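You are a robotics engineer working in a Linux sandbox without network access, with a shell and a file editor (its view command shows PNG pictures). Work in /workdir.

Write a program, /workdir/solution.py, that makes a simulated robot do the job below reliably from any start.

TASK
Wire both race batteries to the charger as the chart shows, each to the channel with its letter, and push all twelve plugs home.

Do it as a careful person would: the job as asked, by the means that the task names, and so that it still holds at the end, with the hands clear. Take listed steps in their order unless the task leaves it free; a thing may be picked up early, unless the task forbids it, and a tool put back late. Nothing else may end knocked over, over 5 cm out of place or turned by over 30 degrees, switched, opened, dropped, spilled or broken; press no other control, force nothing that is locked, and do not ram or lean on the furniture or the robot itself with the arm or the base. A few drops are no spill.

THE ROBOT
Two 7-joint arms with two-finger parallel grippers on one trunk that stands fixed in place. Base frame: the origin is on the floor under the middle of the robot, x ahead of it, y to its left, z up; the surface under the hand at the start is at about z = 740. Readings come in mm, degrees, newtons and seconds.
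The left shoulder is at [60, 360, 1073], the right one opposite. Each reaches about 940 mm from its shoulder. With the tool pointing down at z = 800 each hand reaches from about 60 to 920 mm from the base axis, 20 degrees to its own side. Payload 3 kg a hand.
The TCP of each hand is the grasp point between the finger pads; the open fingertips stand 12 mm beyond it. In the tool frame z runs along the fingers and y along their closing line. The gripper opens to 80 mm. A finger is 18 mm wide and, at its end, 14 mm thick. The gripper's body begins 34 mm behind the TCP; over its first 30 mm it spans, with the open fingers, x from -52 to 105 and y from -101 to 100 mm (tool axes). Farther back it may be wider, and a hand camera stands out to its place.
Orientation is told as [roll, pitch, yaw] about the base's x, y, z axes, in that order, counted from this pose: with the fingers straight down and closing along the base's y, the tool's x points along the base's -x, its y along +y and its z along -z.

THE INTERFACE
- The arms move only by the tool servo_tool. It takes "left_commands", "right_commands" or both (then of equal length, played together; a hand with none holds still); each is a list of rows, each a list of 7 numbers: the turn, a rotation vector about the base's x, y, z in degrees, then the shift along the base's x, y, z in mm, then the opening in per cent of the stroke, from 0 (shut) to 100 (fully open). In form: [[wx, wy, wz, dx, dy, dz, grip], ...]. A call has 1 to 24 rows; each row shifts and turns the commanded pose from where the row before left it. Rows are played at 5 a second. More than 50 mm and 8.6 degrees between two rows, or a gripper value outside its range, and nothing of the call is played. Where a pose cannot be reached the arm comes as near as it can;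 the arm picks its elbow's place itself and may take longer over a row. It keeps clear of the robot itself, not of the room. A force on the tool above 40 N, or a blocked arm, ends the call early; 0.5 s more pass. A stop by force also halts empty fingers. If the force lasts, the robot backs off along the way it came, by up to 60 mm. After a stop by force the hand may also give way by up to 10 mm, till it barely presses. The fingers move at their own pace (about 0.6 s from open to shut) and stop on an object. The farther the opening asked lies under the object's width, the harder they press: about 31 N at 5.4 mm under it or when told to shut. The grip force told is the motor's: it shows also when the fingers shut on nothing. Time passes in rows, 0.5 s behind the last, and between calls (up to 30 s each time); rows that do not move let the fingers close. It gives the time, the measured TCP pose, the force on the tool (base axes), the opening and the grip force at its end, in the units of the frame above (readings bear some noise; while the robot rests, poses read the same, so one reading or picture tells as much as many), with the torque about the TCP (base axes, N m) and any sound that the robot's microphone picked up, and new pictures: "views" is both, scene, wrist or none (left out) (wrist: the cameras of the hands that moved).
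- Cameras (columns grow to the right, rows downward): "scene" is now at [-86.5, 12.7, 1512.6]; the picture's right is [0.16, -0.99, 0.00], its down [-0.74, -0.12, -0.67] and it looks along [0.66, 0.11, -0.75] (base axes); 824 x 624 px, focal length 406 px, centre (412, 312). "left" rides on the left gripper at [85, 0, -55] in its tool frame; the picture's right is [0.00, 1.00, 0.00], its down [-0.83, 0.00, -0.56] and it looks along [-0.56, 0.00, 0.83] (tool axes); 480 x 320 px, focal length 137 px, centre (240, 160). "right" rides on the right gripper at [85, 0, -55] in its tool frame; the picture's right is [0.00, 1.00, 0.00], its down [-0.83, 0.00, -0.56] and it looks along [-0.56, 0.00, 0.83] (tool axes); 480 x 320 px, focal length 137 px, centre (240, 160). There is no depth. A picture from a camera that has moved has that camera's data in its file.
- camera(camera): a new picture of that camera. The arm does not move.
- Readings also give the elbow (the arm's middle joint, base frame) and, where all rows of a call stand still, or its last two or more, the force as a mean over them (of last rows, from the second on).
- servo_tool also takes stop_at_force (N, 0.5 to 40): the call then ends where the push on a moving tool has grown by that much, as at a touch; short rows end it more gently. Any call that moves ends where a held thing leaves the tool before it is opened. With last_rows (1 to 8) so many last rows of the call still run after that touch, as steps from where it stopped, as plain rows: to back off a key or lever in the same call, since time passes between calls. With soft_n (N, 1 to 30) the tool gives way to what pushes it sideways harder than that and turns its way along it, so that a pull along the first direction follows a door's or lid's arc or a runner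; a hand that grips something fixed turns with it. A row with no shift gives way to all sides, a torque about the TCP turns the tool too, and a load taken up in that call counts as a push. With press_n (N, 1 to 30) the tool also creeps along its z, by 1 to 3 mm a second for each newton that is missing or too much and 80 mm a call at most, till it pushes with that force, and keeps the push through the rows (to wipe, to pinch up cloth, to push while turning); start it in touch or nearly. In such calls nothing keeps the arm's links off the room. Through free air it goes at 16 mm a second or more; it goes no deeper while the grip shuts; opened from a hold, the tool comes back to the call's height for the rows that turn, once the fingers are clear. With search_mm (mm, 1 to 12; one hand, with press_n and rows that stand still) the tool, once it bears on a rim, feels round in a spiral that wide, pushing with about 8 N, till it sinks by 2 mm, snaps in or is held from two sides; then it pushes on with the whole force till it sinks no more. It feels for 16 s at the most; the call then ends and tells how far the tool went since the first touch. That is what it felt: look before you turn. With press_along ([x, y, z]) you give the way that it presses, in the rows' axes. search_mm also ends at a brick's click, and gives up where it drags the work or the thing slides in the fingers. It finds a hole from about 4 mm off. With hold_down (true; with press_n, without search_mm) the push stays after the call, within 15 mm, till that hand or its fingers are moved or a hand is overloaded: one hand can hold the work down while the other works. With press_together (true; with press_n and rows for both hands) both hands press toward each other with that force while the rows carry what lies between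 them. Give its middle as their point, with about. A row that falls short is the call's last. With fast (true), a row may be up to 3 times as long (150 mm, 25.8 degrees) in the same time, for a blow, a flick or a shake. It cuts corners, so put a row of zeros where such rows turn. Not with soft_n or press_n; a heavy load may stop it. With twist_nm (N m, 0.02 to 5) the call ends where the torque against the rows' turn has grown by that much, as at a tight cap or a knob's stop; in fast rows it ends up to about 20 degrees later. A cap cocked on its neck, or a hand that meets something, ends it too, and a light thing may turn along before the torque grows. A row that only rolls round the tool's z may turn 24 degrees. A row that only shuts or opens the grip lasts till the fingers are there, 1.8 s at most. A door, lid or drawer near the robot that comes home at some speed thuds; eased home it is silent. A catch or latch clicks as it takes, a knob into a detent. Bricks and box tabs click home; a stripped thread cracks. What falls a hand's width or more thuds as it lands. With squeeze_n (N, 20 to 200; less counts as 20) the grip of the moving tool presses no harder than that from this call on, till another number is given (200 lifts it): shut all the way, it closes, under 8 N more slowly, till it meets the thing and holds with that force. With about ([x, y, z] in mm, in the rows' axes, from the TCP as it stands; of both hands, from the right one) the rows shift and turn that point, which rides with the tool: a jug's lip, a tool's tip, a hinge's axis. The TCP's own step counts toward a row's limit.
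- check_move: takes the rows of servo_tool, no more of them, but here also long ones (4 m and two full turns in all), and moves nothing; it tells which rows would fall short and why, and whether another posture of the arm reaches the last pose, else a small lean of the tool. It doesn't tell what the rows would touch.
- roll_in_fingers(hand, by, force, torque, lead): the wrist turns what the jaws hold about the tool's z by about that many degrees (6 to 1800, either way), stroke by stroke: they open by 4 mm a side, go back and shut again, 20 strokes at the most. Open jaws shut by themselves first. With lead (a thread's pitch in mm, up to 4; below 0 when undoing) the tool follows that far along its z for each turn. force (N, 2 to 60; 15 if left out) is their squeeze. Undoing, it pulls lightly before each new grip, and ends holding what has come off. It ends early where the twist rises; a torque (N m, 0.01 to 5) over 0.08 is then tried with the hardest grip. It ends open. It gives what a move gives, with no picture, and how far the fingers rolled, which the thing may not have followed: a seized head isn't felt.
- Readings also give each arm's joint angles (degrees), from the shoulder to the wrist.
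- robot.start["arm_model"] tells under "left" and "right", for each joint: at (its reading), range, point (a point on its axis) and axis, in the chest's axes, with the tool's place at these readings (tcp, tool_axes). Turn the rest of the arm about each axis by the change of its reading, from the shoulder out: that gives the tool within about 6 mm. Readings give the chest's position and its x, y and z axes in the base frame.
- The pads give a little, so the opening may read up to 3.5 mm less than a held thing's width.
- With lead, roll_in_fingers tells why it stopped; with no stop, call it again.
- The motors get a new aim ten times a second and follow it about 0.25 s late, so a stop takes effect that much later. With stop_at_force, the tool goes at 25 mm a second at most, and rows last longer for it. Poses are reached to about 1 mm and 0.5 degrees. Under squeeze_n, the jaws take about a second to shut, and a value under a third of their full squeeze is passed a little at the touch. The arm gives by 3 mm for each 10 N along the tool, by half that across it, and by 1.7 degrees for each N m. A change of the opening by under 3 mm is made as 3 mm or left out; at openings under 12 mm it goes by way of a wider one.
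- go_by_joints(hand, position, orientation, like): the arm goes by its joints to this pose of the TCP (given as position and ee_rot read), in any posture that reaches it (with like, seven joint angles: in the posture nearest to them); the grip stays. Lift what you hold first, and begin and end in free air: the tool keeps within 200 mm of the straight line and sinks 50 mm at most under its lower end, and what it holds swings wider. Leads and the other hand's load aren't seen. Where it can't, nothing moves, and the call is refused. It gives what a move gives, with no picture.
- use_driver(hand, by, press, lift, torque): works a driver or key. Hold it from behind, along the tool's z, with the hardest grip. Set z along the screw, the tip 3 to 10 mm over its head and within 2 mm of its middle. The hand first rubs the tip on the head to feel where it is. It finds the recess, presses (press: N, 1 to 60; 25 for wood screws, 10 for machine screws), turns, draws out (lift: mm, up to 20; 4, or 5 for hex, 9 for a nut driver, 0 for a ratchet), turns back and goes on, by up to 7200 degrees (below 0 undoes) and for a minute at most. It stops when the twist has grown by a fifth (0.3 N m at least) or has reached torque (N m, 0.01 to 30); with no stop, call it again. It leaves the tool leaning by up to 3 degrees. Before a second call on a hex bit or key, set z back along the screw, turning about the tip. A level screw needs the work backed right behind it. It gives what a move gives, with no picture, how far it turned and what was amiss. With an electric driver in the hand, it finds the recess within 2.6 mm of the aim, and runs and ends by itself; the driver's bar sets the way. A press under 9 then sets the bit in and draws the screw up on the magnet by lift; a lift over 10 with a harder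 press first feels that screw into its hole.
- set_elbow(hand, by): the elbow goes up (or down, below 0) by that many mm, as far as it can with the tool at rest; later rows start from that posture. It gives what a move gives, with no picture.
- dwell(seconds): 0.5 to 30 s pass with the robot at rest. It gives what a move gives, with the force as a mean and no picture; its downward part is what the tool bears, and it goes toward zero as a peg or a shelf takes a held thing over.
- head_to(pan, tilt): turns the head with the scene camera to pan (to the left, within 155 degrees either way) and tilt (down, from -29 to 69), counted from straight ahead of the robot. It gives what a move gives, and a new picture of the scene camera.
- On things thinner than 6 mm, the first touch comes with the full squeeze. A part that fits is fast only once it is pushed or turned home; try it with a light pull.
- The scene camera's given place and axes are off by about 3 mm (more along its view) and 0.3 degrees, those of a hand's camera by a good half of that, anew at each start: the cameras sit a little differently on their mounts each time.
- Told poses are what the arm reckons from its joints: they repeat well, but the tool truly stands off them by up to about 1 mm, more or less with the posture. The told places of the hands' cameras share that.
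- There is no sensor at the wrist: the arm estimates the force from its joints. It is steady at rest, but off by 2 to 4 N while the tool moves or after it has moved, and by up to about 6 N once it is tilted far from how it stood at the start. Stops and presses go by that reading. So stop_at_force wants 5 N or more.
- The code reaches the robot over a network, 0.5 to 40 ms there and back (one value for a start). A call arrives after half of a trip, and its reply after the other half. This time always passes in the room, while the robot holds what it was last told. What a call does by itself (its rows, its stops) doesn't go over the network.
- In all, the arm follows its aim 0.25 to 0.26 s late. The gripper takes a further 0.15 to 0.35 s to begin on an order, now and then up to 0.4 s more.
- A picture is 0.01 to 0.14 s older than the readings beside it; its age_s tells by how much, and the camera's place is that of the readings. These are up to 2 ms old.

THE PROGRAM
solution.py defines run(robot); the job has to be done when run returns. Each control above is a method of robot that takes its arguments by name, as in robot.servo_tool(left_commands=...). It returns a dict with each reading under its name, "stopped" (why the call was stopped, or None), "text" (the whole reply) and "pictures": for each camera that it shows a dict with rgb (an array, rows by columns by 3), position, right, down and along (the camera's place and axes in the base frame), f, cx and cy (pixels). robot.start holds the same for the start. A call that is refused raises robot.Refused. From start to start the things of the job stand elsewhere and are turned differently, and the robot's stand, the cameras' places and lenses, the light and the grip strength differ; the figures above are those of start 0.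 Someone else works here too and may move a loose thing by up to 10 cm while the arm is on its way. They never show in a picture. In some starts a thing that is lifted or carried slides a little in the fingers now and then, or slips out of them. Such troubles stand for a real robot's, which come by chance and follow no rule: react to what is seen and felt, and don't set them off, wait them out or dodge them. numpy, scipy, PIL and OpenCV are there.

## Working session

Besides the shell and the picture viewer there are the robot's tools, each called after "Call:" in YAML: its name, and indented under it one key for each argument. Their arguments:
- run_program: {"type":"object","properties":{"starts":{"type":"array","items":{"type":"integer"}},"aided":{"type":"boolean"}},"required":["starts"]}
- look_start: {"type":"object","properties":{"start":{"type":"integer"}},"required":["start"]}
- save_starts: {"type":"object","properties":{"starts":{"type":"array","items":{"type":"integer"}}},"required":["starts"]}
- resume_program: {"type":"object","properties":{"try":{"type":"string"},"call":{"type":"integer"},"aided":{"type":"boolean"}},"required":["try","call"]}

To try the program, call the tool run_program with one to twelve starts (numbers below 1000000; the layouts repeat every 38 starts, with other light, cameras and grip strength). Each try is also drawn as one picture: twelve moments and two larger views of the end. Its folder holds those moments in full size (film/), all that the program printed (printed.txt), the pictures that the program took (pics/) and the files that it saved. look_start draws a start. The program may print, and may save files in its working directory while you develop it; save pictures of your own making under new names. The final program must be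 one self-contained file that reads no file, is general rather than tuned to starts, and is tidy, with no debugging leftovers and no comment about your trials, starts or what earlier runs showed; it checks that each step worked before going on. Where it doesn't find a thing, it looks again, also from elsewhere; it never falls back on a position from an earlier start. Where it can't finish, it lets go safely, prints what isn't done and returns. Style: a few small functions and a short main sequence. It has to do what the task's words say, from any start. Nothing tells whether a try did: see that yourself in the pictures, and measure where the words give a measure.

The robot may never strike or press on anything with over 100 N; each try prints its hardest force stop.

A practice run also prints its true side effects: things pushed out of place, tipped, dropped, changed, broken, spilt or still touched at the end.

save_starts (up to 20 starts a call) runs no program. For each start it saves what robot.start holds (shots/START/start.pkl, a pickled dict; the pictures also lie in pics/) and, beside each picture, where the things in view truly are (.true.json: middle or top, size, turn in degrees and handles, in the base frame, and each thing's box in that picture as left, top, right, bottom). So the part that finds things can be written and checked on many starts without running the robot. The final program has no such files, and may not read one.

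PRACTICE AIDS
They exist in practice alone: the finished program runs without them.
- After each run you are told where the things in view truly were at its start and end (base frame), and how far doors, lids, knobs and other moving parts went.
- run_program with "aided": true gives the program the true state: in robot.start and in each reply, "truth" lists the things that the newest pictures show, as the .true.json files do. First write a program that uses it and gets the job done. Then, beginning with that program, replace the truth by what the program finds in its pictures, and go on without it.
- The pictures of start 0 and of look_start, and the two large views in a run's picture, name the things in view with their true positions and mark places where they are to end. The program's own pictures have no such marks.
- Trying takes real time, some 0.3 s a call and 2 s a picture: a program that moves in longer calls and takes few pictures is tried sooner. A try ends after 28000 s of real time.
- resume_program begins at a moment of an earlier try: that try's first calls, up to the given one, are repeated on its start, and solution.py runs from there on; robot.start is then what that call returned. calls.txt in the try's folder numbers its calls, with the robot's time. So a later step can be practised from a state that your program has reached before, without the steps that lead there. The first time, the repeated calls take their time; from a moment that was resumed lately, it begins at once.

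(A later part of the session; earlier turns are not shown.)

Call:
run_program:
  starts: [200,201,202,203,204,205,206,207,208,209,210,211]
  aided: false

```text
start 200: the program ran to its end; ended at 1015 s after 901 calls; force stops 0; side effects: none; picture: runs/047_start200/film.png
truly, at the start (base frame, mm): red lead middle [601.0, 366.0, 752.0]; red plug middle [581.0, 272.0, 754.0], turned -179.0 degrees; red plug middle [623.0, 273.0, 754.0], turned -179.0 degrees; white lead middle [699.0, 367.0, 752.0]; white plug middle [679.0, 276.0, 754.0], turned -179.0 degrees; white plug middle [721.0, 277.0, 754.0], turned -179.0 degrees; black lead middle [797.0, 369.0, 752.0]; black plug middle [777.0, 275.0, 754.0], turned -179.0 degrees; black plug middle [819.0, 275.0, 754.0], turned -179.0 degrees; black lead middle [610.0, -250.0, 752.0]; black plug middle [587.0, -157.0, 754.0], turned 1.0 degrees; black plug middle [629.0, -156.0, 754.0], turned 1.0 degrees; red lead middle [708.0, -249.0, 752.0]; red plug middle [685.0, -156.0, 754.0], turned 1.0 degrees; red plug middle [727.0, -155.0, 754.0], turned 1.0 degrees; white lead middle [806.0, -247.0, 752.0]
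truly, at the end (base frame, mm): red lead middle [602.0, 137.0, 789.0]; red plug middle [718.0, 151.0, 781.0], turned -89.0 degrees; red plug middle [611.0, 155.0, 784.0], turned 0.0 degrees; white lead middle [603.0, 102.0, 790.0]; white plug middle [716.0, 88.0, 781.0], turned -90.0 degrees; white plug middle [611.0, 123.0, 787.0], turned -2.0 degrees; black lead middle [639.0, 57.0, 789.0]; black plug middle [719.0, 119.0, 781.0], turned -89.0 degrees; black plug middle [611.0, 91.0, 784.0], turned 0.0 degrees; black lead middle [613.0, -46.0, 801.0]; black plug middle [720.0, -1.0, 781.0], turned -89.0 degrees; black plug middle [614.0, -74.0, 784.0], turned -179.0 degrees; red lead middle [605.0, 28.0, 798.0]; red plug middle [719.0, 31.0, 781.0], turned -89.0 degrees; red plug middle [613.0, -11.0, 784.0], turned -177.0 degrees; white lead middle [604.0, -27.0, 788.0]
 6.9] [0.8 1.9 4.4] 
     step [-0.4  0.5  6.5] [0.7 2.7 4.8] 
     step [-0.5  0.3  5.5] [-0.1  1.8  8.5] 
     step [-0.2  0.1  4.9] [-0.8  1.4 11. ] 
     step [-0.2  0.2  4.1] [-2.1  0.8 13.4] 
     step [-0.1  0.3  0.5] [0.3 2.6 7.1] 
   peck 980.1 (0, 0) touch 0.0 easy 9.1 depth 13.5 force 7
   pushed 980.1 True [-0.1  0.3  0.5] 11.0
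     step [-0.1  0.3  0.1] [0.1 2.4 7.7] 
     step [-0.1  0.2  0. ] [-0.5  1.9 13. ] 
     step [0.  0.2 0. ] [-3.1 -2.  18.6] 
     step [ 0.   0.2 -0.3] [-3.  -0.2 18.4] 
     step [ 0.1  0.1 -0.3] [-4.8 -1.9 25. ] 
   bottom 13.5 14.3 25
   regrip 983.6 14.3 25
     step [0.  0.3 1.2] [-0.3  0.1  4.1] 
     step [0.  0.3 1.1] [-2.2 -0.8  9.4] 
     step [0.  0.3 1.1] [-4.2 -4.9 18.4] 
     step [0.1 0.3 1. ] [-4.1 -2.4 18.6] 
     step [0.1 0.2 1. ] [-1.4  0.2 18.8] 
     step [0.1 0.1 1. ] [-3.4 -0.7 25. ] 
   bottom 12.8 13.0 25 False
   lettering 0.43 [ 1.  -0.5]
follow 1008.0 0 [ 1.  -0.5  0. ] 0.0
  see#62 1008.0 
all twelve plugs are home

start 201: the program ran to its end; ended at 1801 s after 1506 calls; force stops 0; side effects: none; picture: runs/047_start201/film.png
truly, at the start (base frame, mm): red lead middle [593.0, 254.0, 752.0]; red plug middle [574.0, 160.0, 754.0], turned -178.0 degrees; red plug middle [616.0, 161.0, 754.0], turned -179.0 degrees; white lead middle [691.0, 257.0, 752.0]; white plug middle [672.0, 166.0, 754.0], turned -178.0 degrees; white plug middle [714.0, 167.0, 754.0], turned -179.0 degrees; black lead middle [789.0, 260.0, 752.0]; black plug middle [770.0, 165.0, 754.0], turned -178.0 degrees; black plug middle [812.0, 167.0, 754.0], turned -179.0 degrees; black lead middle [609.0, -362.0, 752.0]; black plug middle [586.0, -269.0, 754.0], turned 1.0 degrees; black plug middle [628.0, -267.0, 754.0], turned 2.0 degrees; red lead middle [707.0, -359.0, 752.0]; red plug middle [684.0, -266.0, 754.0], turned 1.0 degrees; red plug middle [726.0, -265.0, 754.0], turned 2.0 degrees; white lead middle [805.0, -356.0, 752.0]
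truly, at the end (base frame, mm): red lead middle [602.0, 25.0, 790.0]; red plug middle [718.0, 40.0, 781.0], turned -89.0 degrees; red plug middle [610.0, 43.0, 784.0], turned -1.0 degrees; white lead middle [608.0, -16.0, 803.0]; white plug middle [715.0, -25.0, 781.0], turned -87.0 degrees; white plug middle [611.0, 11.0, 787.0], turned -2.0 degrees; black lead middle [639.0, -55.0, 789.0]; black plug middle [719.0, 8.0, 781.0], turned -89.0 degrees; black plug middle [611.0, -21.0, 784.0], turned -1.0 degrees; black lead middle [614.0, -157.0, 800.0]; black plug middle [721.0, -112.0, 781.0], turned -89.0 degrees; black plug middle [614.0, -185.0, 784.0], turned -179.0 degrees; red lead middle [605.0, -87.0, 794.0]; red plug middle [720.0, -80.0, 781.0], turned -89.0 degrees; red plug middle [613.0, -122.0, 784.0], turned -180.0 degrees; white lead middle [605.0, -138.0, 788.0]
 [ 0.2 -0.5  4.5] [-1.3 -2.2  5.9] 
     step [ 0.2 -0.7  3.9] [-1.7 -2.7  8.8] 
     step [ 0.1 -0.5  3.1] [-2.6 -3.1 12. ] 
     step [ 0.  -0.5  0.1] [-1.3 -2.2  7.4] 
     step [-0.2 -0.5 -1.6] [-2.2 -1.6  7.5] 
   peck 1766.6 (0, 0) touch 0.0 easy 10.9 depth 15.6 force 8
   pushed 1766.6 True [-0.2 -0.5 -1.6] 11.1
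     step [-0.2 -0.5 -1.7] [-2.4 -0.2 10.1] 
     step [-0.1 -0.6 -1.7] [-4.4 -2.6 16.1] 
     step [-0.2 -0.6 -1.8] [-2.9 -2.3 18.6] 
     step [-0.2 -0.6 -1.8] [-3.  -1.1 21.4] 
     step [-0.2 -0.7 -1.8] [-4.6 -3.  28.6] 
   bottom 15.6 15.8 29
   regrip 1770.2 15.8 29
     step [-0.4 -0.7  0.9] [-1.7  1.3  4.3] 
     step [-0.3 -0.7  0.9] [-3.7 -0.4 12.1] 
     step [-0.3 -0.7  0.9] [-4.3 -1.3 15.8] 
     step [-0.3 -0.7  0.9] [-4.8 -3.1 19.2] 
     step [-0.3 -0.8  0.8] [-3.2  0.2 21. ] 
     step [-0.3 -0.8  0.8] [-4.6 -4.6 28. ] 
   bottom 13.0 13.2 28 False
   lettering 0.44 [0.5 0.5]
follow 1794.7 0 [0.5 0.5 0. ] 0.0
  see#107 1794.7 
all twelve plugs are home

start 202: the program ran to its end; ended at 1065 s after 943 calls; force stops 0; side effects: none; picture: runs/047_start202/film.png
truly, at the start (base frame, mm): red lead middle [607.0, 337.0, 752.0]; red plug middle [584.0, 244.0, 754.0], turned 179.0 degrees; red plug middle [626.0, 243.0, 754.0], turned 179.0 degrees; white lead middle [705.0, 336.0, 752.0]; white plug middle [683.0, 246.0, 754.0], turned 179.0 degrees; white plug middle [724.0, 245.0, 754.0], turned 179.0 degrees; black lead middle [803.0, 334.0, 752.0]; black plug middle [780.0, 241.0, 754.0], turned 179.0 degrees; black plug middle [822.0, 240.0, 754.0], turned 179.0 degrees; black lead middle [597.0, -279.0, 752.0]; black plug middle [577.0, -185.0, 754.0], turned -1.0 degrees; black plug middle [619.0, -186.0, 754.0], turned -1.0 degrees; red lead middle [695.0, -280.0, 752.0]; red plug middle [675.0, -186.0, 754.0], turned -1.0 degrees; red plug middle [717.0, -187.0, 754.0], turned -1.0 degrees; white lead middle [793.0, -282.0, 752.0]
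truly, at the end (base frame, mm): red lead middle [602.0, 108.0, 789.0]; red plug middle [718.0, 119.0, 781.0], turned -91.0 degrees; red plug middle [611.0, 126.0, 784.0], turned -3.0 degrees; white lead middle [601.0, 73.0, 790.0]; white plug middle [714.0, 57.0, 781.0], turned -95.0 degrees; white plug middle [611.0, 94.0, 787.0], turned -2.0 degrees; black lead middle [635.0, 27.0, 789.0]; black plug middle [717.0, 87.0, 781.0], turned -91.0 degrees; black plug middle [610.0, 62.0, 784.0], turned 0.0 degrees; black lead middle [608.0, -75.0, 800.0]; black plug middle [716.0, -33.0, 781.0], turned -90.0 degrees; black plug middle [607.0, -103.0, 784.0], turned 180.0 degrees; red lead middle [600.0, -1.0, 798.0]; red plug middle [716.0, -1.0, 781.0], turned -91.0 degrees; red plug middle [608.0, -39.0, 784.0], turned -179.0 degrees; white lead middle [599.0, -54.0, 790.0]
  step [0.1 1.7 8.6] [-0.2  1.8  4.4] 
     step [0.1 1.7 8.1] [-0.4  2.2  7.5] 
     step [0.3 1.9 7. ] [-1.6  1.7  9.6] 
     step [0.3 1.8 6.6] [-1.9  0.7 11.6] 
     step [0.2 1.8 5.9] [-2.9  0.7 13.6] 
     step [0.1 1.7 5.1] [-0.3  4.1  8.6] 
     step [0.5 1.6 1.6] [-1.3  2.2  8.6] 
   peck 1031.1 (0, 0) touch 0.0 easy 7.0 depth 12.4 force 9
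   pushed 1031.1 True [0.5 1.6 1.6] 11.1
     step [0.5 1.6 1.5] [-3.3 -0.5 12.9] 
     step [0.6 1.5 1.5] [-3.1 -0.4 14.6] 
     step [0.6 1.5 1.4] [-5.1 -1.7 22.1] 
   bottom 12.4 12.6 22
   regrip 1033.2 12.6 22
     step [0.4 1.1 2.4] [-1.2 -1.8  5. ] 
     step [0.4 1.1 2.2] [-2.8 -2.5 10.1] 
     step [0.4 1.  2.2] [-2.4  0.3  9.2] 
     step [0.5 1.  2.2] [-4.  -3.7 18.1] 
     step [0.5 1.  2.2] [-6.3 -4.7 21.9] 
     step [0.5 1.  2.1] [-3.8 -3.6 22.6] 
     step [0.5 1.  2. ] [-3.4 -1.7 25. ] 
   bottom 11.6 12.0 25 False
   lettering 0.44 [-0.  -0.5]
follow 1057.8 0 [-0.  -0.5  0. ] 0.0
  see#62 1057.8 
all twelve plugs are home

start 203: the program ran to its end; ended at 1025 s after 903 calls; force stops 1, the hardest at 40 N; side effects: none; picture: runs/047_start203/film.png
truly, at the start (base frame, mm): red lead middle [660.0, 306.0, 752.0]; red plug middle [639.0, 212.0, 754.0], turned 179.0 degrees; red plug middle [681.0, 212.0, 754.0], turned 179.0 degrees; white lead middle [759.0, 305.0, 752.0]; white plug middle [737.0, 214.0, 754.0], turned 179.0 degrees; white plug middle [779.0, 214.0, 754.0], turned 179.0 degrees; black lead middle [856.0, 303.0, 752.0]; black plug middle [835.0, 210.0, 754.0], turned 179.0 degrees; black plug middle [877.0, 209.0, 754.0], turned 179.0 degrees; black lead middle [654.0, -311.0, 752.0]; black plug middle [634.0, -217.0, 754.0], turned -1.0 degrees; black plug middle [676.0, -217.0, 754.0], turned -1.0 degrees; red lead middle [752.0, -312.0, 752.0]; red plug middle [732.0, -218.0, 754.0], turned -1.0 degrees; red plug middle [774.0, -218.0, 754.0], turned -1.0 degrees; white lead middle [850.0, -313.0, 752.0]
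truly, at the end (base frame, mm): red lead middle [656.0, 76.0, 790.0]; red plug middle [772.0, 88.0, 781.0], turned -90.0 degrees; red plug middle [665.0, 94.0, 784.0], turned -3.0 degrees; white lead middle [655.0, 41.0, 790.0]; white plug middle [768.0, 25.0, 781.0], turned -95.0 degrees; white plug middle [665.0, 62.0, 787.0], turned -2.0 degrees; black lead middle [691.0, -5.0, 789.0]; black plug middle [772.0, 56.0, 781.0], turned -90.0 degrees; black plug middle [664.0, 30.0, 784.0], turned 0.0 degrees; black lead middle [663.0, -107.0, 801.0]; black plug middle [663.0, -135.0, 784.0], turned 180.0 degrees; red lead middle [655.0, -33.0, 798.0]; red plug middle [771.0, -32.0, 781.0], turned -90.0 degrees; red plug middle [663.0, -71.0, 784.0], turned -178.0 degrees; white lead middle [655.0, -88.0, 788.0]; white plug middle [768.0, -96.0, 781.0], turned -91.0 degrees
.6  6.2] [-1.6  0.7  5.5] 
     step [-0.2  0.6  5.3] [-1.6  1.9  7.1] 
     step [-0.2  0.6  5. ] [-2.   0.6 10.4] 
     step [-0.2  0.7  4.2] [-3.1 -0.1 13.3] 
     step [-0.1  0.6  0.6] [-0.3 -0.3  6. ] 
   peck 987.8 (0, 0) touch 0.0 easy 9.0 depth 13.4 force 6
   pushed 987.8 True [-0.1  0.6  0.6] 11.0
     step [0.  0.6 0.4] [-1.7 -1.1 10.9] 
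     step [0.  0.6 0.3] [-1.3 -0.5 11.8] 
     step [0.1 0.5 0.3] [-3.8 -2.1 18.3] 
     step [0.1 0.5 0.2] [-4.6 -2.2 21.4] 
     step [0.1 0.4 0.2] [-4.  -6.5 28.1] 
   bottom 13.4 13.8 28
   regrip 991.4 13.8 28
     step [0.1 0.7 0.4] [-0.7  0.4  3. ] 
     step [0.2 0.6 0.4] [-2.7 -0.7  8.8] 
     step [0.3 0.6 0.3] [-3.4 -1.3 12.4] 
     step [0.4 0.6 0.3] [-5.2 -1.5 17.1] 
     step [0.3 0.6 0.2] [-2.1 -1.1 18. ] 
     step [0.4 0.6 0.2] [-3.5 -1.8 21.8] 
     step [0.4 0.5 0.2] [-5.8 -2.6 27.3] 
   bottom 13.5 13.8 27 False
   lettering 0.44 [ 0.5 -0. ]
follow 1017.1 0 [ 0.5 -0.   0. ] 0.0
  see#62 1017.1 
all twelve plugs are home

start 204: the program ran to its end; ended at 1070 s after 959 calls; force stops 0; side effects: none; picture: runs/047_start204/film.png
truly, at the start (base frame, mm): red lead middle [588.0, 436.0, 752.0]; red plug middle [569.0, 342.0, 754.0], turned -179.0 degrees; red plug middle [611.0, 343.0, 754.0], turned -179.0 degrees; white lead middle [686.0, 438.0, 752.0]; white plug middle [667.0, 347.0, 754.0], turned -179.0 degrees; white plug middle [709.0, 348.0, 754.0], turned -179.0 degrees; black lead middle [784.0, 440.0, 752.0]; black plug middle [765.0, 345.0, 754.0], turned -179.0 degrees; black plug middle [807.0, 346.0, 754.0], turned -179.0 degrees; black lead middle [599.0, -180.0, 752.0]; black plug middle [576.0, -87.0, 754.0], turned 1.0 degrees; black plug middle [618.0, -86.0, 754.0], turned 1.0 degrees; red lead middle [697.0, -178.0, 752.0]; red plug middle [674.0, -85.0, 754.0], turned 1.0 degrees; red plug middle [716.0, -84.0, 754.0], turned 1.0 degrees; white lead middle [795.0, -177.0, 752.0]
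truly, at the end (base frame, mm): red lead middle [590.0, 208.0, 790.0]; red plug middle [706.0, 222.0, 781.0], turned -89.0 degrees; red plug middle [598.0, 225.0, 784.0], turned -1.0 degrees; white lead middle [591.0, 172.0, 789.0]; white plug middle [704.0, 159.0, 781.0], turned -92.0 degrees; white plug middle [599.0, 193.0, 787.0], turned 1.0 degrees; black lead middle [626.0, 128.0, 789.0]; black plug middle [706.0, 190.0, 781.0], turned -89.0 degrees; black plug middle [599.0, 161.0, 784.0], turned 3.0 degrees; black lead middle [602.0, 24.0, 802.0]; black plug middle [708.0, 70.0, 781.0], turned -89.0 degrees; black plug middle [603.0, -4.0, 784.0], turned -178.0 degrees; red lead middle [592.0, 100.0, 801.0]; red plug middle [707.0, 102.0, 781.0], turned -89.0 degrees; red plug middle [601.0, 60.0, 784.0], turned -178.0 degrees; white lead middle [593.0, 43.0, 788.0]
ouch -0.1 easy 7.0 depth 8.1 force 24
   regrip 1026.1 8.1 24
     step [0.5 1.6 9. ] [-1.2 -0.2  5.3] 
     step [0.4 1.4 8.2] [-1.6 -0.9  8.8] 
     step [0.4 1.4 7.7] [-2.1 -0.7 10.6] 
     step [0.5 1.8 7.1] [-2.8 -2.1 14.3] 
     step [0.5 1.8 6.8] [-3.9 -2.8 15.6] 
     step [0.6 2.3 2.6] [-1.7  0.4 10. ] 
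   pushed 1035.2 True [0.6 2.3 2.6] 11.2
     step [0.6 2.3 2.6] [-2.   0.9 13. ] 
     step [0.6 2.2 2.5] [-3.3  0.2 18.2] 
     step [0.6 2.2 2.5] [-4.6 -1.7 22.2] 
   bottom 11.4 11.5 22
   regrip 1037.3 11.5 22
     step [0.9 2.3 3.3] [-2.1  1.1  4.1] 
     step [0.9 2.3 3.2] [-3.9 -1.  10.9] 
     step [0.9 2.3 3.2] [-5.4 -3.8 16.5] 
     step [0.8 2.3 3.1] [-2.9 -0.8 17.3] 
     step [0.8 2.3 3.1] [-4.4 -2.3 21.4] 
     step [0.8 2.2 3.1] [-4.4 -1.2 23.3] 
     step [0.7 2.2 3.1] [-2.2  5.9 16.4] 
     step [0.8 2.4 3. ] [-6.  -2.8 29.4] 
   bottom 10.7 11.0 29 False
   lettering 0.45 [0.5 0.5]
follow 1063.2 0 [0.5 0.5 0. ] 0.0
  see#65 1063.2 
all twelve plugs are home

start 205: the program ran to its end; ended at 1832 s after 1548 calls; force stops 0; side effects: none; picture: runs/047_start205/film.png
truly, at the start (base frame, mm): red lead middle [595.0, 297.0, 752.0]; red plug middle [576.0, 203.0, 754.0], turned -179.0 degrees; red plug middle [618.0, 204.0, 754.0], turned -179.0 degrees; white lead middle [693.0, 299.0, 752.0]; white plug middle [674.0, 208.0, 754.0], turned -179.0 degrees; white plug middle [716.0, 209.0, 754.0], turned -179.0 degrees; black lead middle [790.0, 302.0, 752.0]; black plug middle [772.0, 208.0, 754.0], turned -179.0 degrees; black plug middle [814.0, 209.0, 754.0], turned -179.0 degrees; black lead middle [611.0, -319.0, 752.0]; black plug middle [587.0, -226.0, 754.0], turned 1.0 degrees; black plug middle [629.0, -225.0, 754.0], turned 1.0 degrees; red lead middle [709.0, -317.0, 752.0]; red plug middle [685.0, -224.0, 754.0], turned 1.0 degrees; red plug middle [727.0, -223.0, 754.0], turned 1.0 degrees; white lead middle [806.0, -314.0, 752.0]
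truly, at the end (base frame, mm): red lead middle [606.0, 68.0, 791.0]; red plug middle [722.0, 82.0, 781.0], turned -89.0 degrees; red plug middle [615.0, 86.0, 784.0], turned 3.0 degrees; white lead middle [614.0, -1.0, 790.0]; white plug middle [720.0, 18.0, 781.0], turned -87.0 degrees; white plug middle [615.0, 54.0, 787.0], turned 0.0 degrees; black lead middle [613.0, 64.0, 775.0]; black plug middle [722.0, 51.0, 781.0], turned -89.0 degrees; black plug middle [659.0, 113.0, 760.0], turned -28.0 degrees; black lead middle [617.0, -116.0, 801.0]; black plug middle [724.0, -70.0, 781.0], turned -89.0 degrees; black plug middle [618.0, -144.0, 784.0], turned -178.0 degrees; red lead middle [611.0, -29.0, 808.0]; red plug middle [724.0, -37.0, 781.0], turned -90.0 degrees; red plug middle [617.0, -80.0, 784.0], turned -180.0 degrees; white lead middle [608.0, -95.0, 789.0]
); short by 48.0 mm
   unreachable left hand would fall short: row 6, 7, 8 (row 6: joint 1, 6 at its end (1 is at the shoulder); short by 40.0 mm
black plug of battery A: the hand has no room at the socket
   lettering 0.51 [0. 0.]
follow 1812.5 0 [0. 0. 0.] 0.0
  see#156 1812.5 
  see#157 1817.1 b 0.71 (-47 125 6) h150 p-0
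   unreachable left hand would fall short: row 6, 7, 8 (row 6: joint 6, 7 at its end (1 is at the shoulder); short by 45.0 mm
   unreachable left hand would fall short: row 6, 7, 8 (row 6: joint 1, 6, 7 at its end (1 is at the shoulder); short by 42.0
   unreachable left hand would fall short: row 6, 7, 8 (row 6: joint 6, 7 at its end (1 is at the shoulder); short by 48.0 mm
   unreachable left hand would fall short: row 6, 7, 8 (row 6: joint 1, 6 at its end (1 is at the shoulder); short by 40.0 mm
black plug of battery A: the hand has no room at the socket
   lettering 0.55 [0. 0.]
follow 1825.4 0 [0. 0. 0.] 0.0
  see#158 1825.4 
not home: black plug of battery A

start 206: the program ran to its end; ended at 1053 s after 919 calls; force stops 0; side effects: none; picture: runs/047_start206/film.png
truly, at the start (base frame, mm): red lead middle [595.0, 357.0, 752.0]; red plug middle [576.0, 263.0, 754.0], turned -179.0 degrees; red plug middle [618.0, 264.0, 754.0], turned -179.0 degrees; white lead middle [694.0, 359.0, 752.0]; white plug middle [674.0, 268.0, 754.0], turned -179.0 degrees; white plug middle [716.0, 268.0, 754.0], turned -179.0 degrees; black lead middle [791.0, 360.0, 752.0]; black plug middle [772.0, 266.0, 754.0], turned -179.0 degrees; black plug middle [814.0, 266.0, 754.0], turned -179.0 degrees; black lead middle [604.0, -259.0, 752.0]; black plug middle [581.0, -166.0, 754.0], turned 1.0 degrees; black plug middle [623.0, -165.0, 754.0], turned 1.0 degrees; red lead middle [702.0, -258.0, 752.0]; red plug middle [679.0, -164.0, 754.0], turned 1.0 degrees; red plug middle [721.0, -164.0, 754.0], turned 1.0 degrees; white lead middle [800.0, -256.0, 752.0]
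truly, at the end (base frame, mm): red lead middle [597.0, 128.0, 789.0]; red plug middle [712.0, 143.0, 781.0], turned -89.0 degrees; red plug middle [605.0, 146.0, 784.0], turned 2.0 degrees; white lead middle [597.0, 92.0, 790.0]; white plug middle [711.0, 80.0, 781.0], turned -93.0 degrees; white plug middle [605.0, 114.0, 787.0], turned 0.0 degrees; black lead middle [629.0, 49.0, 788.0]; black plug middle [713.0, 111.0, 781.0], turned -89.0 degrees; black plug middle [606.0, 82.0, 783.0], turned 4.0 degrees; black lead middle [607.0, -55.0, 802.0]; black plug middle [715.0, -9.0, 781.0], turned -89.0 degrees; black plug middle [608.0, -83.0, 784.0], turned -179.0 degrees; red lead middle [599.0, 23.0, 804.0]; red plug middle [715.0, 23.0, 781.0], turned -89.0 degrees; red plug middle [607.0, -19.0, 784.0], turned -176.0 degrees; white lead middle [598.0, -36.0, 789.0]
0.4 -0.6  7.7] [ 2.5 -0.9  2.1] 
     step [ 0.5 -0.6  6.6] [ 1.2 -1.8  5.6] 
     step [ 0.6 -0.5  6.1] [ 0.7 -2.2  8.6] 
     step [ 0.5 -0.8  5.3] [ 0.1 -2.2 11.5] 
     step [ 0.5 -0.5  3.4] [ 1.8 -1.5  6.3] 
     step [ 0.5 -0.7  0.9] [ 1.1 -1.7  6.4] 
   peck 1018.4 (0, 0) touch 0.0 easy 8.7 depth 13.1 force 6
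   pushed 1018.4 True [ 0.5 -0.7  0.9] 11.0
     step [ 0.5 -0.8  0.9] [ 0.5 -4.  12.1] 
     step [ 0.5 -0.8  0.8] [-2.  -3.5 15.7] 
     step [ 0.6 -0.8  0.8] [-4.7 -9.4 25.3] 
   bottom 13.1 13.2 25
   regrip 1020.6 13.2 25
     step [ 0.4 -0.8  1.8] [-0.6 -0.1  3.8] 
     step [ 0.4 -0.9  1.8] [-2.2 -1.   9.3] 
     step [ 0.5 -0.9  1.7] [-3.7 -1.6 14.3] 
     step [ 0.6 -1.   1.7] [-3.1 -1.4 16.5] 
     step [ 0.6 -1.   1.6] [-5.7 -3.2 21.2] 
     step [ 0.6 -1.   1.6] [-2.5  4.6 17.1] 
     step [ 0.7 -1.   1.6] [-4.9 -3.1 28.3] 
   bottom 12.2 12.4 28 False
   lettering 0.48 [ 0.  -0.5]
follow 1045.4 0 [ 0.  -0.5  0. ] 0.0
  see#65 1045.4 
all twelve plugs are home

start 207: the program ran to its end; ended at 1077 s after 967 calls; force stops 0; side effects: none; picture: runs/047_start207/film.png
truly, at the start (base frame, mm): red lead middle [616.0, 418.0, 752.0]; red plug middle [595.0, 325.0, 754.0], turned -180.0 degrees; red plug middle [637.0, 325.0, 754.0], turned 180.0 degrees; white lead middle [714.0, 418.0, 752.0]; white plug middle [693.0, 328.0, 754.0], turned -180.0 degrees; white plug middle [735.0, 328.0, 754.0], turned 180.0 degrees; black lead middle [812.0, 418.0, 752.0]; black plug middle [791.0, 325.0, 754.0], turned -180.0 degrees; black plug middle [833.0, 325.0, 754.0], turned 180.0 degrees; black lead middle [616.0, -198.0, 752.0]; black plug middle [595.0, -105.0, 754.0], turned 0.0 degrees; black plug middle [637.0, -105.0, 754.0], turned 0.0 degrees; red lead middle [714.0, -198.0, 752.0]; red plug middle [693.0, -105.0, 754.0], turned 0.0 degrees; red plug middle [735.0, -105.0, 754.0], turned 0.0 degrees; white lead middle [812.0, -198.0, 752.0]
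truly, at the end (base frame, mm): red lead middle [626.0, 190.0, 792.0]; red plug middle [745.0, 201.0, 781.0], turned -91.0 degrees; red plug middle [637.0, 208.0, 784.0], turned -1.0 degrees; white lead middle [627.0, 155.0, 791.0]; white plug middle [740.0, 138.0, 781.0], turned -94.0 degrees; white plug middle [636.0, 176.0, 787.0], turned -4.0 degrees; black lead middle [662.0, 109.0, 788.0]; black plug middle [743.0, 169.0, 781.0], turned -91.0 degrees; black plug middle [635.0, 144.0, 784.0], turned -1.0 degrees; black lead middle [632.0, 8.0, 801.0]; black plug middle [740.0, 49.0, 781.0], turned -91.0 degrees; black plug middle [632.0, -21.0, 784.0], turned 179.0 degrees; red lead middle [627.0, 82.0, 798.0]; red plug middle [741.0, 81.0, 781.0], turned -91.0 degrees; red plug middle [634.0, 43.0, 784.0], turned 180.0 degrees; white lead middle [624.0, 27.0, 789.0]
5.7] [0.5 2.5 8.9] 
     step [-0.2  1.5  5. ] [-1.3  2.  11.5] 
     step [-0.1  1.4  4.2] [-2.3  1.3 14. ] 
     step [0.1 1.2 1.4] [ 0.1  1.4 10.1] 
   peck 1040.1 (0, 0) touch 0.0 easy 9.0 depth 12.6 force 10
   pushed 1040.1 True [0.1 1.2 1.4] 10.9
     step [0.1 1.4 0.1] [-1.8  1.8  7.9] 
     step [ 0.1  1.3 -0. ] [-2.6  1.1 12.1] 
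     step [ 0.2  1.3 -0. ] [-3.9 -0.2 15.9] 
     step [ 0.2  1.2 -0.1] [-4.8 -0.9 20.8] 
     step [ 0.2  1.2 -0.1] [-5.7 -1.6 22.7] 
   bottom 12.6 14.1 23
   regrip 1043.6 14.1 23
     step [0.4 1.1 0.3] [-1.6 -0.8  5.3] 
     step [0.4 1.1 0.3] [-2.2 -1.5  7.9] 
     step [0.4 1.1 0.2] [-3.9 -2.8 13.7] 
     step [0.4 1.1 0.2] [-4.5 -3.1 15.8] 
     step [0.4 1.  0.1] [-5.3 -3.5 19.9] 
     step [0.3 1.  0.1] [-3.8 -4.3 23. ] 
     step [0.3 1.  0.1] [-2.  -0.6 22.5] 
     step [0.3 0.9 0.1] [-4.4 -3.2 28. ] 
   bottom 13.6 13.9 28 False
   lettering 0.43 [ 0.5 -0. ]
follow 1070.2 0 [ 0.5 -0.   0. ] 0.0
  see#62 1070.2 
all twelve plugs are home

start 208: the program ran to its end; ended at 1137 s after 976 calls; force stops 0; side effects: none; picture: runs/047_start208/film.png
truly, at the start (base frame, mm): red lead middle [664.0, 362.0, 752.0]; red plug middle [643.0, 268.0, 754.0], turned -180.0 degrees; red plug middle [685.0, 268.0, 754.0], turned -180.0 degrees; white lead middle [762.0, 362.0, 752.0]; white plug middle [741.0, 271.0, 754.0], turned -180.0 degrees; white plug middle [783.0, 271.0, 754.0], turned -180.0 degrees; black lead middle [860.0, 362.0, 752.0]; black plug middle [839.0, 268.0, 754.0], turned -180.0 degrees; black plug middle [881.0, 268.0, 754.0], turned -180.0 degrees; black lead middle [665.0, -255.0, 752.0]; black plug middle [643.0, -161.0, 754.0], turned 0.0 degrees; black plug middle [685.0, -161.0, 754.0], turned 0.0 degrees; red lead middle [763.0, -255.0, 752.0]; red plug middle [741.0, -161.0, 754.0], turned 0.0 degrees; red plug middle [783.0, -161.0, 754.0], turned 0.0 degrees; white lead middle [860.0, -254.0, 752.0]
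truly, at the end (base frame, mm): red lead middle [662.0, 132.0, 789.0]; red plug middle [777.0, 146.0, 781.0], turned -90.0 degrees; red plug middle [672.0, 150.0, 784.0], turned 2.0 degrees; white lead middle [663.0, 97.0, 790.0]; white plug middle [776.0, 82.0, 781.0], turned -91.0 degrees; white plug middle [672.0, 118.0, 787.0], turned -1.0 degrees; black lead middle [693.0, 54.0, 788.0]; black plug middle [778.0, 114.0, 781.0], turned -90.0 degrees; black plug middle [672.0, 86.0, 784.0], turned 2.0 degrees; black lead middle [671.0, -51.0, 802.0]; black plug middle [671.0, -79.0, 784.0], turned -179.0 degrees; red lead middle [664.0, 24.0, 800.0]; red plug middle [778.0, 26.0, 781.0], turned -90.0 degrees; red plug middle [671.0, -15.0, 784.0], turned -180.0 degrees; white lead middle [662.0, -32.0, 788.0]; white plug middle [775.0, -38.0, 781.0], turned -90.0 degrees
-2.8 -1.5 10.6] 
     step [ 1.1  0.9 10.7] [-3.4  0.3  9.7] 
     step [ 1.1  0.9 10.3] [-3.8 -2.2 16.1] 
     step [1.  0.8 9.8] [-2.1 -1.  16. ] 
     step [1.  0.8 9.4] [-3.1 -2.3 20.8] 
     step [1.3 1.  8.6] [-3.3 -1.9 21.6] 
     step [1.2 1.1 6.9] [ 1.8  1.5 14.3] 
     step [1.1 1.8 4.6] [-2.7 -3.1 21.1] 
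   pushed 1101.9 True [1.1 1.8 4.6] 11.2
     step [1.1 1.8 4.6] [-2.3 -1.6 20.1] 
     step [1.2 1.7 4.6] [-2.9 -0.3 21.3] 
     step [1.2 1.7 4.6] [-3.1  3.8 18. ] 
     step [1.3 1.7 4.5] [-6.3 -3.3 29.4] 
   bottom 9.4 9.5 29
   regrip 1104.9 9.5 29
     step [1.4 1.9 5.6] [0.7 0.  1.3] 
     step [1.5 1.9 5.6] [-3.8 -2.3  9. ] 
     step [1.4 1.9 5.6] [-1.8 -1.4 11.2] 
     step [1.5 1.9 5.5] [-5.3 -2.8 16. ] 
     step [1.4 1.9 5.5] [-3.3 -0.9 18.9] 
     step [1.4 1.9 5.5] [-3.6 -1.6 22.6] 
     step [1.4 1.8 5.5] [-5.5 -2.3 25.2] 
   bottom 8.4 8.5 25 False
   lettering 0.50 [ 0.5 -1. ]
follow 1129.7 0 [ 0.5 -1.   0. ] 0.0
  see#68 1129.7 
all twelve plugs are home

start 209: the program ran to its end; ended at 1050 s after 906 calls; force stops 0; side effects: none; picture: runs/047_start209/film.png
truly, at the start (base frame, mm): red lead middle [597.0, 282.0, 752.0]; red plug middle [576.0, 188.0, 754.0], turned 180.0 degrees; red plug middle [618.0, 188.0, 754.0], turned 180.0 degrees; white lead middle [695.0, 281.0, 752.0]; white plug middle [674.0, 191.0, 754.0], turned 180.0 degrees; white plug middle [716.0, 190.0, 754.0], turned 180.0 degrees; black lead middle [793.0, 281.0, 752.0]; black plug middle [772.0, 187.0, 754.0], turned 180.0 degrees; black plug middle [814.0, 187.0, 754.0], turned 180.0 degrees; black lead middle [595.0, -335.0, 752.0]; black plug middle [574.0, -241.0, 754.0], turned 0.0 degrees; black plug middle [616.0, -241.0, 754.0], turned 0.0 degrees; red lead middle [693.0, -335.0, 752.0]; red plug middle [672.0, -241.0, 754.0], turned 0.0 degrees; red plug middle [714.0, -242.0, 754.0], turned 0.0 degrees; white lead middle [791.0, -335.0, 752.0]
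truly, at the end (base frame, mm): red lead middle [595.0, 53.0, 790.0]; red plug middle [711.0, 65.0, 781.0], turned -90.0 degrees; red plug middle [603.0, 70.0, 784.0], turned -3.0 degrees; white lead middle [594.0, 17.0, 790.0]; white plug middle [708.0, 1.0, 781.0], turned -91.0 degrees; white plug middle [603.0, 38.0, 787.0], turned -1.0 degrees; black lead middle [629.0, -28.0, 789.0]; black plug middle [711.0, 33.0, 781.0], turned -90.0 degrees; black plug middle [603.0, 6.0, 784.0], turned 0.0 degrees; black lead middle [603.0, -125.0, 808.0]; black plug middle [710.0, -87.0, 781.0], turned -90.0 degrees; black plug middle [603.0, -158.0, 784.0], turned 180.0 degrees; red lead middle [595.0, -56.0, 798.0]; red plug middle [711.0, -55.0, 781.0], turned -90.0 degrees; red plug middle [603.0, -94.0, 784.0], turned 179.0 degrees; white lead middle [594.0, -110.0, 789.0]
.3 -0.6  4.6] [-2.  -1.9  7.8] 
     step [-0.2 -0.6  4.1] [-2.2 -2.2  9. ] 
     step [-0.  -0.7  3.2] [-3.3 -3.  12.1] 
     step [-0.1 -0.5 -0.2] [-2.  -2.3  5.4] 
   peck 1013.7 (0, 0) touch 0.0 easy 10.8 depth 14.2 force 5
   pushed 1013.7 True [-0.1 -0.5 -0.2] 11.2
     step [-0.1 -0.7 -0.5] [-4.3 -4.5 11.6] 
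     step [-0.1 -0.7 -0.5] [-1.8 -3.5 13.9] 
     step [-0.1 -0.8 -0.5] [-2.2 -2.6 14.9] 
     step [-0.1 -0.8 -0.6] [-3.2 -2.8 19.9] 
     step [-0.  -0.8 -0.7] [-4.2 -3.  22.1] 
   bottom 14.2 14.7 22
   regrip 1017.4 14.7 22
     step [-0.1 -1.7  0.3] [-1.7 -0.1 -0.6] 
     step [-0.1 -1.7  0.3] [-2.8 -0.3  4.9] 
     step [-0.1 -1.7  0.2] [-4.2  0.9  8.4] 
     step [-0.1 -1.8  0.2] [-5.  -3.8 19. ] 
     step [-0.1 -1.8  0.1] [-3.6 -1.8 18.7] 
     step [-0.1 -1.7 -0. ] [-4.1 -4.7 23.7] 
     step [-0.  -1.6 -0.2] [-4.5 -3.4 24.7] 
   bottom 13.7 14.2 25 False
   lettering 0.45 [ 0.5 -0.5]
follow 1043.1 0 [ 0.5 -0.5  0. ] 0.0
  see#62 1043.1 
all twelve plugs are home

start 210: the program ran to its end; ended at 1284 s after 1094 calls; force stops 0; side effects: none; picture: runs/047_start210/film.png
truly, at the start (base frame, mm): red lead middle [648.0, 290.0, 752.0]; red plug middle [628.0, 196.0, 754.0], turned -179.0 degrees; red plug middle [670.0, 196.0, 754.0], turned -179.0 degrees; white lead middle [746.0, 291.0, 752.0]; white plug middle [726.0, 200.0, 754.0], turned -179.0 degrees; white plug middle [768.0, 200.0, 754.0], turned -179.0 degrees; black lead middle [844.0, 292.0, 752.0]; black plug middle [824.0, 198.0, 754.0], turned -179.0 degrees; black plug middle [866.0, 198.0, 754.0], turned -179.0 degrees; black lead middle [655.0, -327.0, 752.0]; black plug middle [633.0, -233.0, 754.0], turned 1.0 degrees; black plug middle [675.0, -233.0, 754.0], turned 1.0 degrees; red lead middle [753.0, -326.0, 752.0]; red plug middle [731.0, -232.0, 754.0], turned 1.0 degrees; red plug middle [773.0, -232.0, 754.0], turned 1.0 degrees; white lead middle [851.0, -324.0, 752.0]
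truly, at the end (base frame, mm): red lead middle [656.0, 61.0, 789.0]; red plug middle [772.0, 73.0, 781.0], turned -90.0 degrees; red plug middle [665.0, 78.0, 784.0], turned 0.0 degrees; white lead middle [656.0, 26.0, 790.0]; white plug middle [769.0, 11.0, 781.0], turned -94.0 degrees; white plug middle [665.0, 46.0, 787.0], turned 0.0 degrees; black lead middle [692.0, -20.0, 789.0]; black plug middle [773.0, 41.0, 781.0], turned -90.0 degrees; black plug middle [665.0, 14.0, 784.0], turned 0.0 degrees; black lead middle [665.0, -122.0, 801.0]; black plug middle [664.0, -151.0, 784.0], turned -179.0 degrees; red lead middle [657.0, -50.0, 795.0]; red plug middle [773.0, -47.0, 781.0], turned -90.0 degrees; red plug middle [665.0, -87.0, 784.0], turned -179.0 degrees; white lead middle [656.0, -103.0, 789.0]; white plug middle [769.0, -110.0, 781.0], turned -91.0 degrees
.0 24
     step [-0.4 -0.6  7.2] [-1.6 -0.4  3.7] 
     step [-0.3 -0.3  6.4] [-3.  -0.6  8.1] 
     step [-0.3 -0.3  5.9] [-3.3 -1.   9.5] 
     step [-0.3 -0.3  2.7] [-2.3 -1.1  6.4] 
   pushed 1248.2 True [-0.3 -0.3  2.7] 11.1
     step [-0.3 -0.3  1.7] [-2.5 -0.8  7.9] 
     step [-0.3 -0.3  1.7] [-4.1 -1.4 12.1] 
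     step [-0.2 -0.2  1.6] [-4.7 -1.8 14.9] 
     step [-0.2 -0.2  1.6] [-2.1 -0.7 14.8] 
     step [-0.2 -0.1  1.5] [-4.2 -1.6 21.4] 
     step [-0.1 -0.   1.4] [-4.7 -3.4 25.1] 
   bottom 11.3 12.6 25
   regrip 1252.6 12.6 25
     step [-0.3  0.2  2.6] [-2.  -1.1  4.3] 
     step [-0.2  0.1  2.6] [-3.6 -1.1  8. ] 
     step [-0.1  0.1  2.5] [-4.3 -1.6 10.8] 
     step [-0.1  0.1  2.5] [-4.3 -3.2 17.6] 
     step [-0.1  0.1  2.4] [-4.1 -1.4 18. ] 
     step [-0.1  0.1  2.4] [-3.5  2.5 14.2] 
     step [0.1 0.2 2.3] [-7.3 -4.  26.5] 
   bottom 11.4 11.7 26 False
   lettering 0.44 [ 0.5 -0.5]
follow 1277.3 0 [ 0.5 -0.5  0. ] 0.0
  see#78 1277.3 
all twelve plugs are home

start 211: the program ran to its end; ended at 988 s after 869 calls; force stops 0; side effects: none; picture: runs/047_start211/film.png
truly, at the start (base frame, mm): red lead middle [600.0, 395.0, 752.0]; red plug middle [580.0, 301.0, 754.0], turned -179.0 degrees; red plug middle [622.0, 301.0, 754.0], turned -179.0 degrees; white lead middle [698.0, 396.0, 752.0]; white plug middle [678.0, 305.0, 754.0], turned -179.0 degrees; white plug middle [720.0, 305.0, 754.0], turned -179.0 degrees; black lead middle [796.0, 397.0, 752.0]; black plug middle [776.0, 303.0, 754.0], turned -179.0 degrees; black plug middle [818.0, 303.0, 754.0], turned -179.0 degrees; black lead middle [607.0, -221.0, 752.0]; black plug middle [585.0, -128.0, 754.0], turned 1.0 degrees; black plug middle [627.0, -128.0, 754.0], turned 1.0 degrees; red lead middle [705.0, -220.0, 752.0]; red plug middle [683.0, -127.0, 754.0], turned 1.0 degrees; red plug middle [725.0, -127.0, 754.0], turned 1.0 degrees; white lead middle [803.0, -219.0, 752.0]
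truly, at the end (base frame, mm): red lead middle [601.0, 166.0, 789.0]; red plug middle [716.0, 180.0, 781.0], turned -89.0 degrees; red plug middle [609.0, 183.0, 784.0], turned 2.0 degrees; white lead middle [601.0, 130.0, 790.0]; white plug middle [714.0, 117.0, 781.0], turned -92.0 degrees; white plug middle [610.0, 151.0, 787.0], turned -2.0 degrees; black lead middle [636.0, 86.0, 789.0]; black plug middle [716.0, 148.0, 781.0], turned -89.0 degrees; black plug middle [610.0, 119.0, 784.0], turned -1.0 degrees; black lead middle [611.0, -18.0, 801.0]; black plug middle [718.0, 28.0, 781.0], turned -89.0 degrees; black plug middle [612.0, -46.0, 784.0], turned -178.0 degrees; red lead middle [602.0, 54.0, 795.0]; red plug middle [717.0, 60.0, 781.0], turned -89.0 degrees; red plug middle [612.0, 18.0, 784.0], turned 179.0 degrees; white lead middle [602.0, 3.0, 790.0]
 [-0.7  0.6  7. ] [-2.6  0.2 10.3] 
     step [-0.5  0.4  6.6] [-4.  -1.3 15.2] 
     step [-0.6  0.6  5.9] [-3.9 -1.5 17.2] 
     step [-0.7  0.4  5. ] [-4.5 -3.  20.2] 
     step [-0.6  0.4  4.6] [-5.  -2.3 19.9] 
     step [-0.6  0.4  4.3] [-2.5 -2.1 20.1] 
     step [-0.6  0.3  0.6] [-0.2  0.8 12. ] 
   peck 954.6 (0, 0) touch -0.1 easy 7.0 depth 13.4 force 12
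   pushed 954.6 True [-0.6  0.3  0.6] 11.1
     step [-0.6  0.3  0.6] [-1.   3.1 12.3] 
     step [-0.6  0.3  0.5] [-4.  -3.2 22.2] 
   bottom 13.4 13.5 22
   regrip 956.0 13.5 22
     step [-0.5 -0.1  1.4] [ 0.1 -1.4  1.7] 
     step [-0.4 -0.1  1.1] [-0.6  0.1  4.5] 
     step [-0.4 -0.2  1.1] [-2.8 -2.8 12.6] 
     step [-0.4 -0.2  1.1] [-2.5 -1.5 13.4] 
     step [-0.4 -0.2  1. ] [-4.8 -5.8 23.3] 
     step [-0.4 -0.2  1. ] [-4.2 -1.7 21.1] 
     step [-0.3 -0.2  0.9] [-5.1 -2.5 24.4] 
   bottom 12.6 13.1 24 False
   lettering 0.43 [ 0.5 -0.5]
follow 981.0 0 [ 0.5 -0.5  0. ] 0.0
  see#59 981.0 
all twelve plugs are home
```

```bash
cd /workdir; python3 dev/sum.py '047_*'
```

```text
047_start200: cb.+ Ab.+ cw.+ Aw~ Aw.+ cr.+ Ar.+ cr.+ Br~ Br.+ cw.+ Bw~ Bw..+ cb.+ Bb~ Bb.+ all twelve plugs are home
047_start201: cb.+ Ab.+ cw.+ Aw~ Aw....RRR-{it is home} Aw~ Aw~ Aw{on its way}C Aw{on its way}C Aw~ Aw~ Aw~ Aw{in the fingers} Aw~ Aw{in the fingers} Aw~ Aw{in the fingers} Aw.........+ cr.R+ Ar.+ cr.+ Br~ Br.+ cw.+ Bw~ Bw.R+ cb.+ Bb~ Bb.+ all twelve plugs are home
047_start202: cb.R+ Ab~ Ab.R+ cw.+ Aw~ Aw..+ cr.+ Ar.R+ cr.+ Br~ Br.+ cw.+ Bw.+ cb.+ Bb~ Bb.+ all twelve plugs are home
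047_start203: cb.+ Ab.+ cwF40.+ Aw~ Aw.+ cr.+ Ar.+ cr.+ Br~ Br.+ cw.+ Bw~ Bw.+ cb.+ Bb~ Bb.+ all twelve plugs are home
047_start204: cb.+ Ab~ Ab.+ cw.+ Aw~ Aw.+ cr.+ Ar.R+ cr.+ Br~ Br.+ cw.+ Bw~ Bw..+ cb.+ Bb~ Bb.R+ all twelve plugs are home
047_start205: cb.R+ Ab~ Ab..R-{it is home} Ab{it was seen}x3 Ab{(gap 1.8 mm)} Ab.........-{not click home} Ab.R-{it is home} Ab~{it was seen}x4 cw.+ Aw~ Aw..+ cr.+ Ar.+ cr.+ Br~ Br.+ cw.+ Bw~ Bw.+ cb.+ Bb~ Bb.R+{at the socket}x8 not home: black plug of battery A
047_start206: cb.+ Ab~ Ab.+ cw.+ Aw~ Aw.+ cr.+ Ar.+ cr.+ Br~ Br.+ cw.+ Bw~ Bw.+ cb.+ Bb~ Bb.+ all twelve plugs are home
047_start207: cb.R+ Ab.+ cw.+ Aw~ Aw.+ cr.-L.R+ Ar.+ cr.+ Br~ Br.+ cw.+ Bw~ Bw.+ cb.+ Bb~ Bb.+ all twelve plugs are home
047_start208: cb.+ Ab~ Ab.+ cw.+ Aw~ Aw.+ cr.+ Ar.+ cr.+ Br~ Br.+ cw.+ Bw~ Bw{in the fingers} Bw.+ cb.+ Bb~ Bb.R+ all twelve plugs are home
047_start209: cb.+ Ab~ Ab.+ cw.+ Aw~ Aw.+ cr.+ Ar..R+ cr.+ Br~ Br.+ cw.+ Bw~ Bw.+ cb.+ Bb.+ all twelve plugs are home
047_start210: cb.R+ Ab~ Ab..R+ cw.+ Aw~ Aw{in the fingers} Aw~ Aw~ Aw~ Aw.+ cr.+ Ar.+ cr.+ Br~ Br.+ cw.+ Bw~ Bw.+ cb.+ Bb~ Bb.R+ all twelve plugs are home
047_start211: cb.+ Ab.R+ cw.+ Aw~ Aw.+ cr.+ Ar.+ cr.+ Br~ Br.+ cw.+ Bw.+ cb.+ Bb~ Bb.+ all twelve plugs are home
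```

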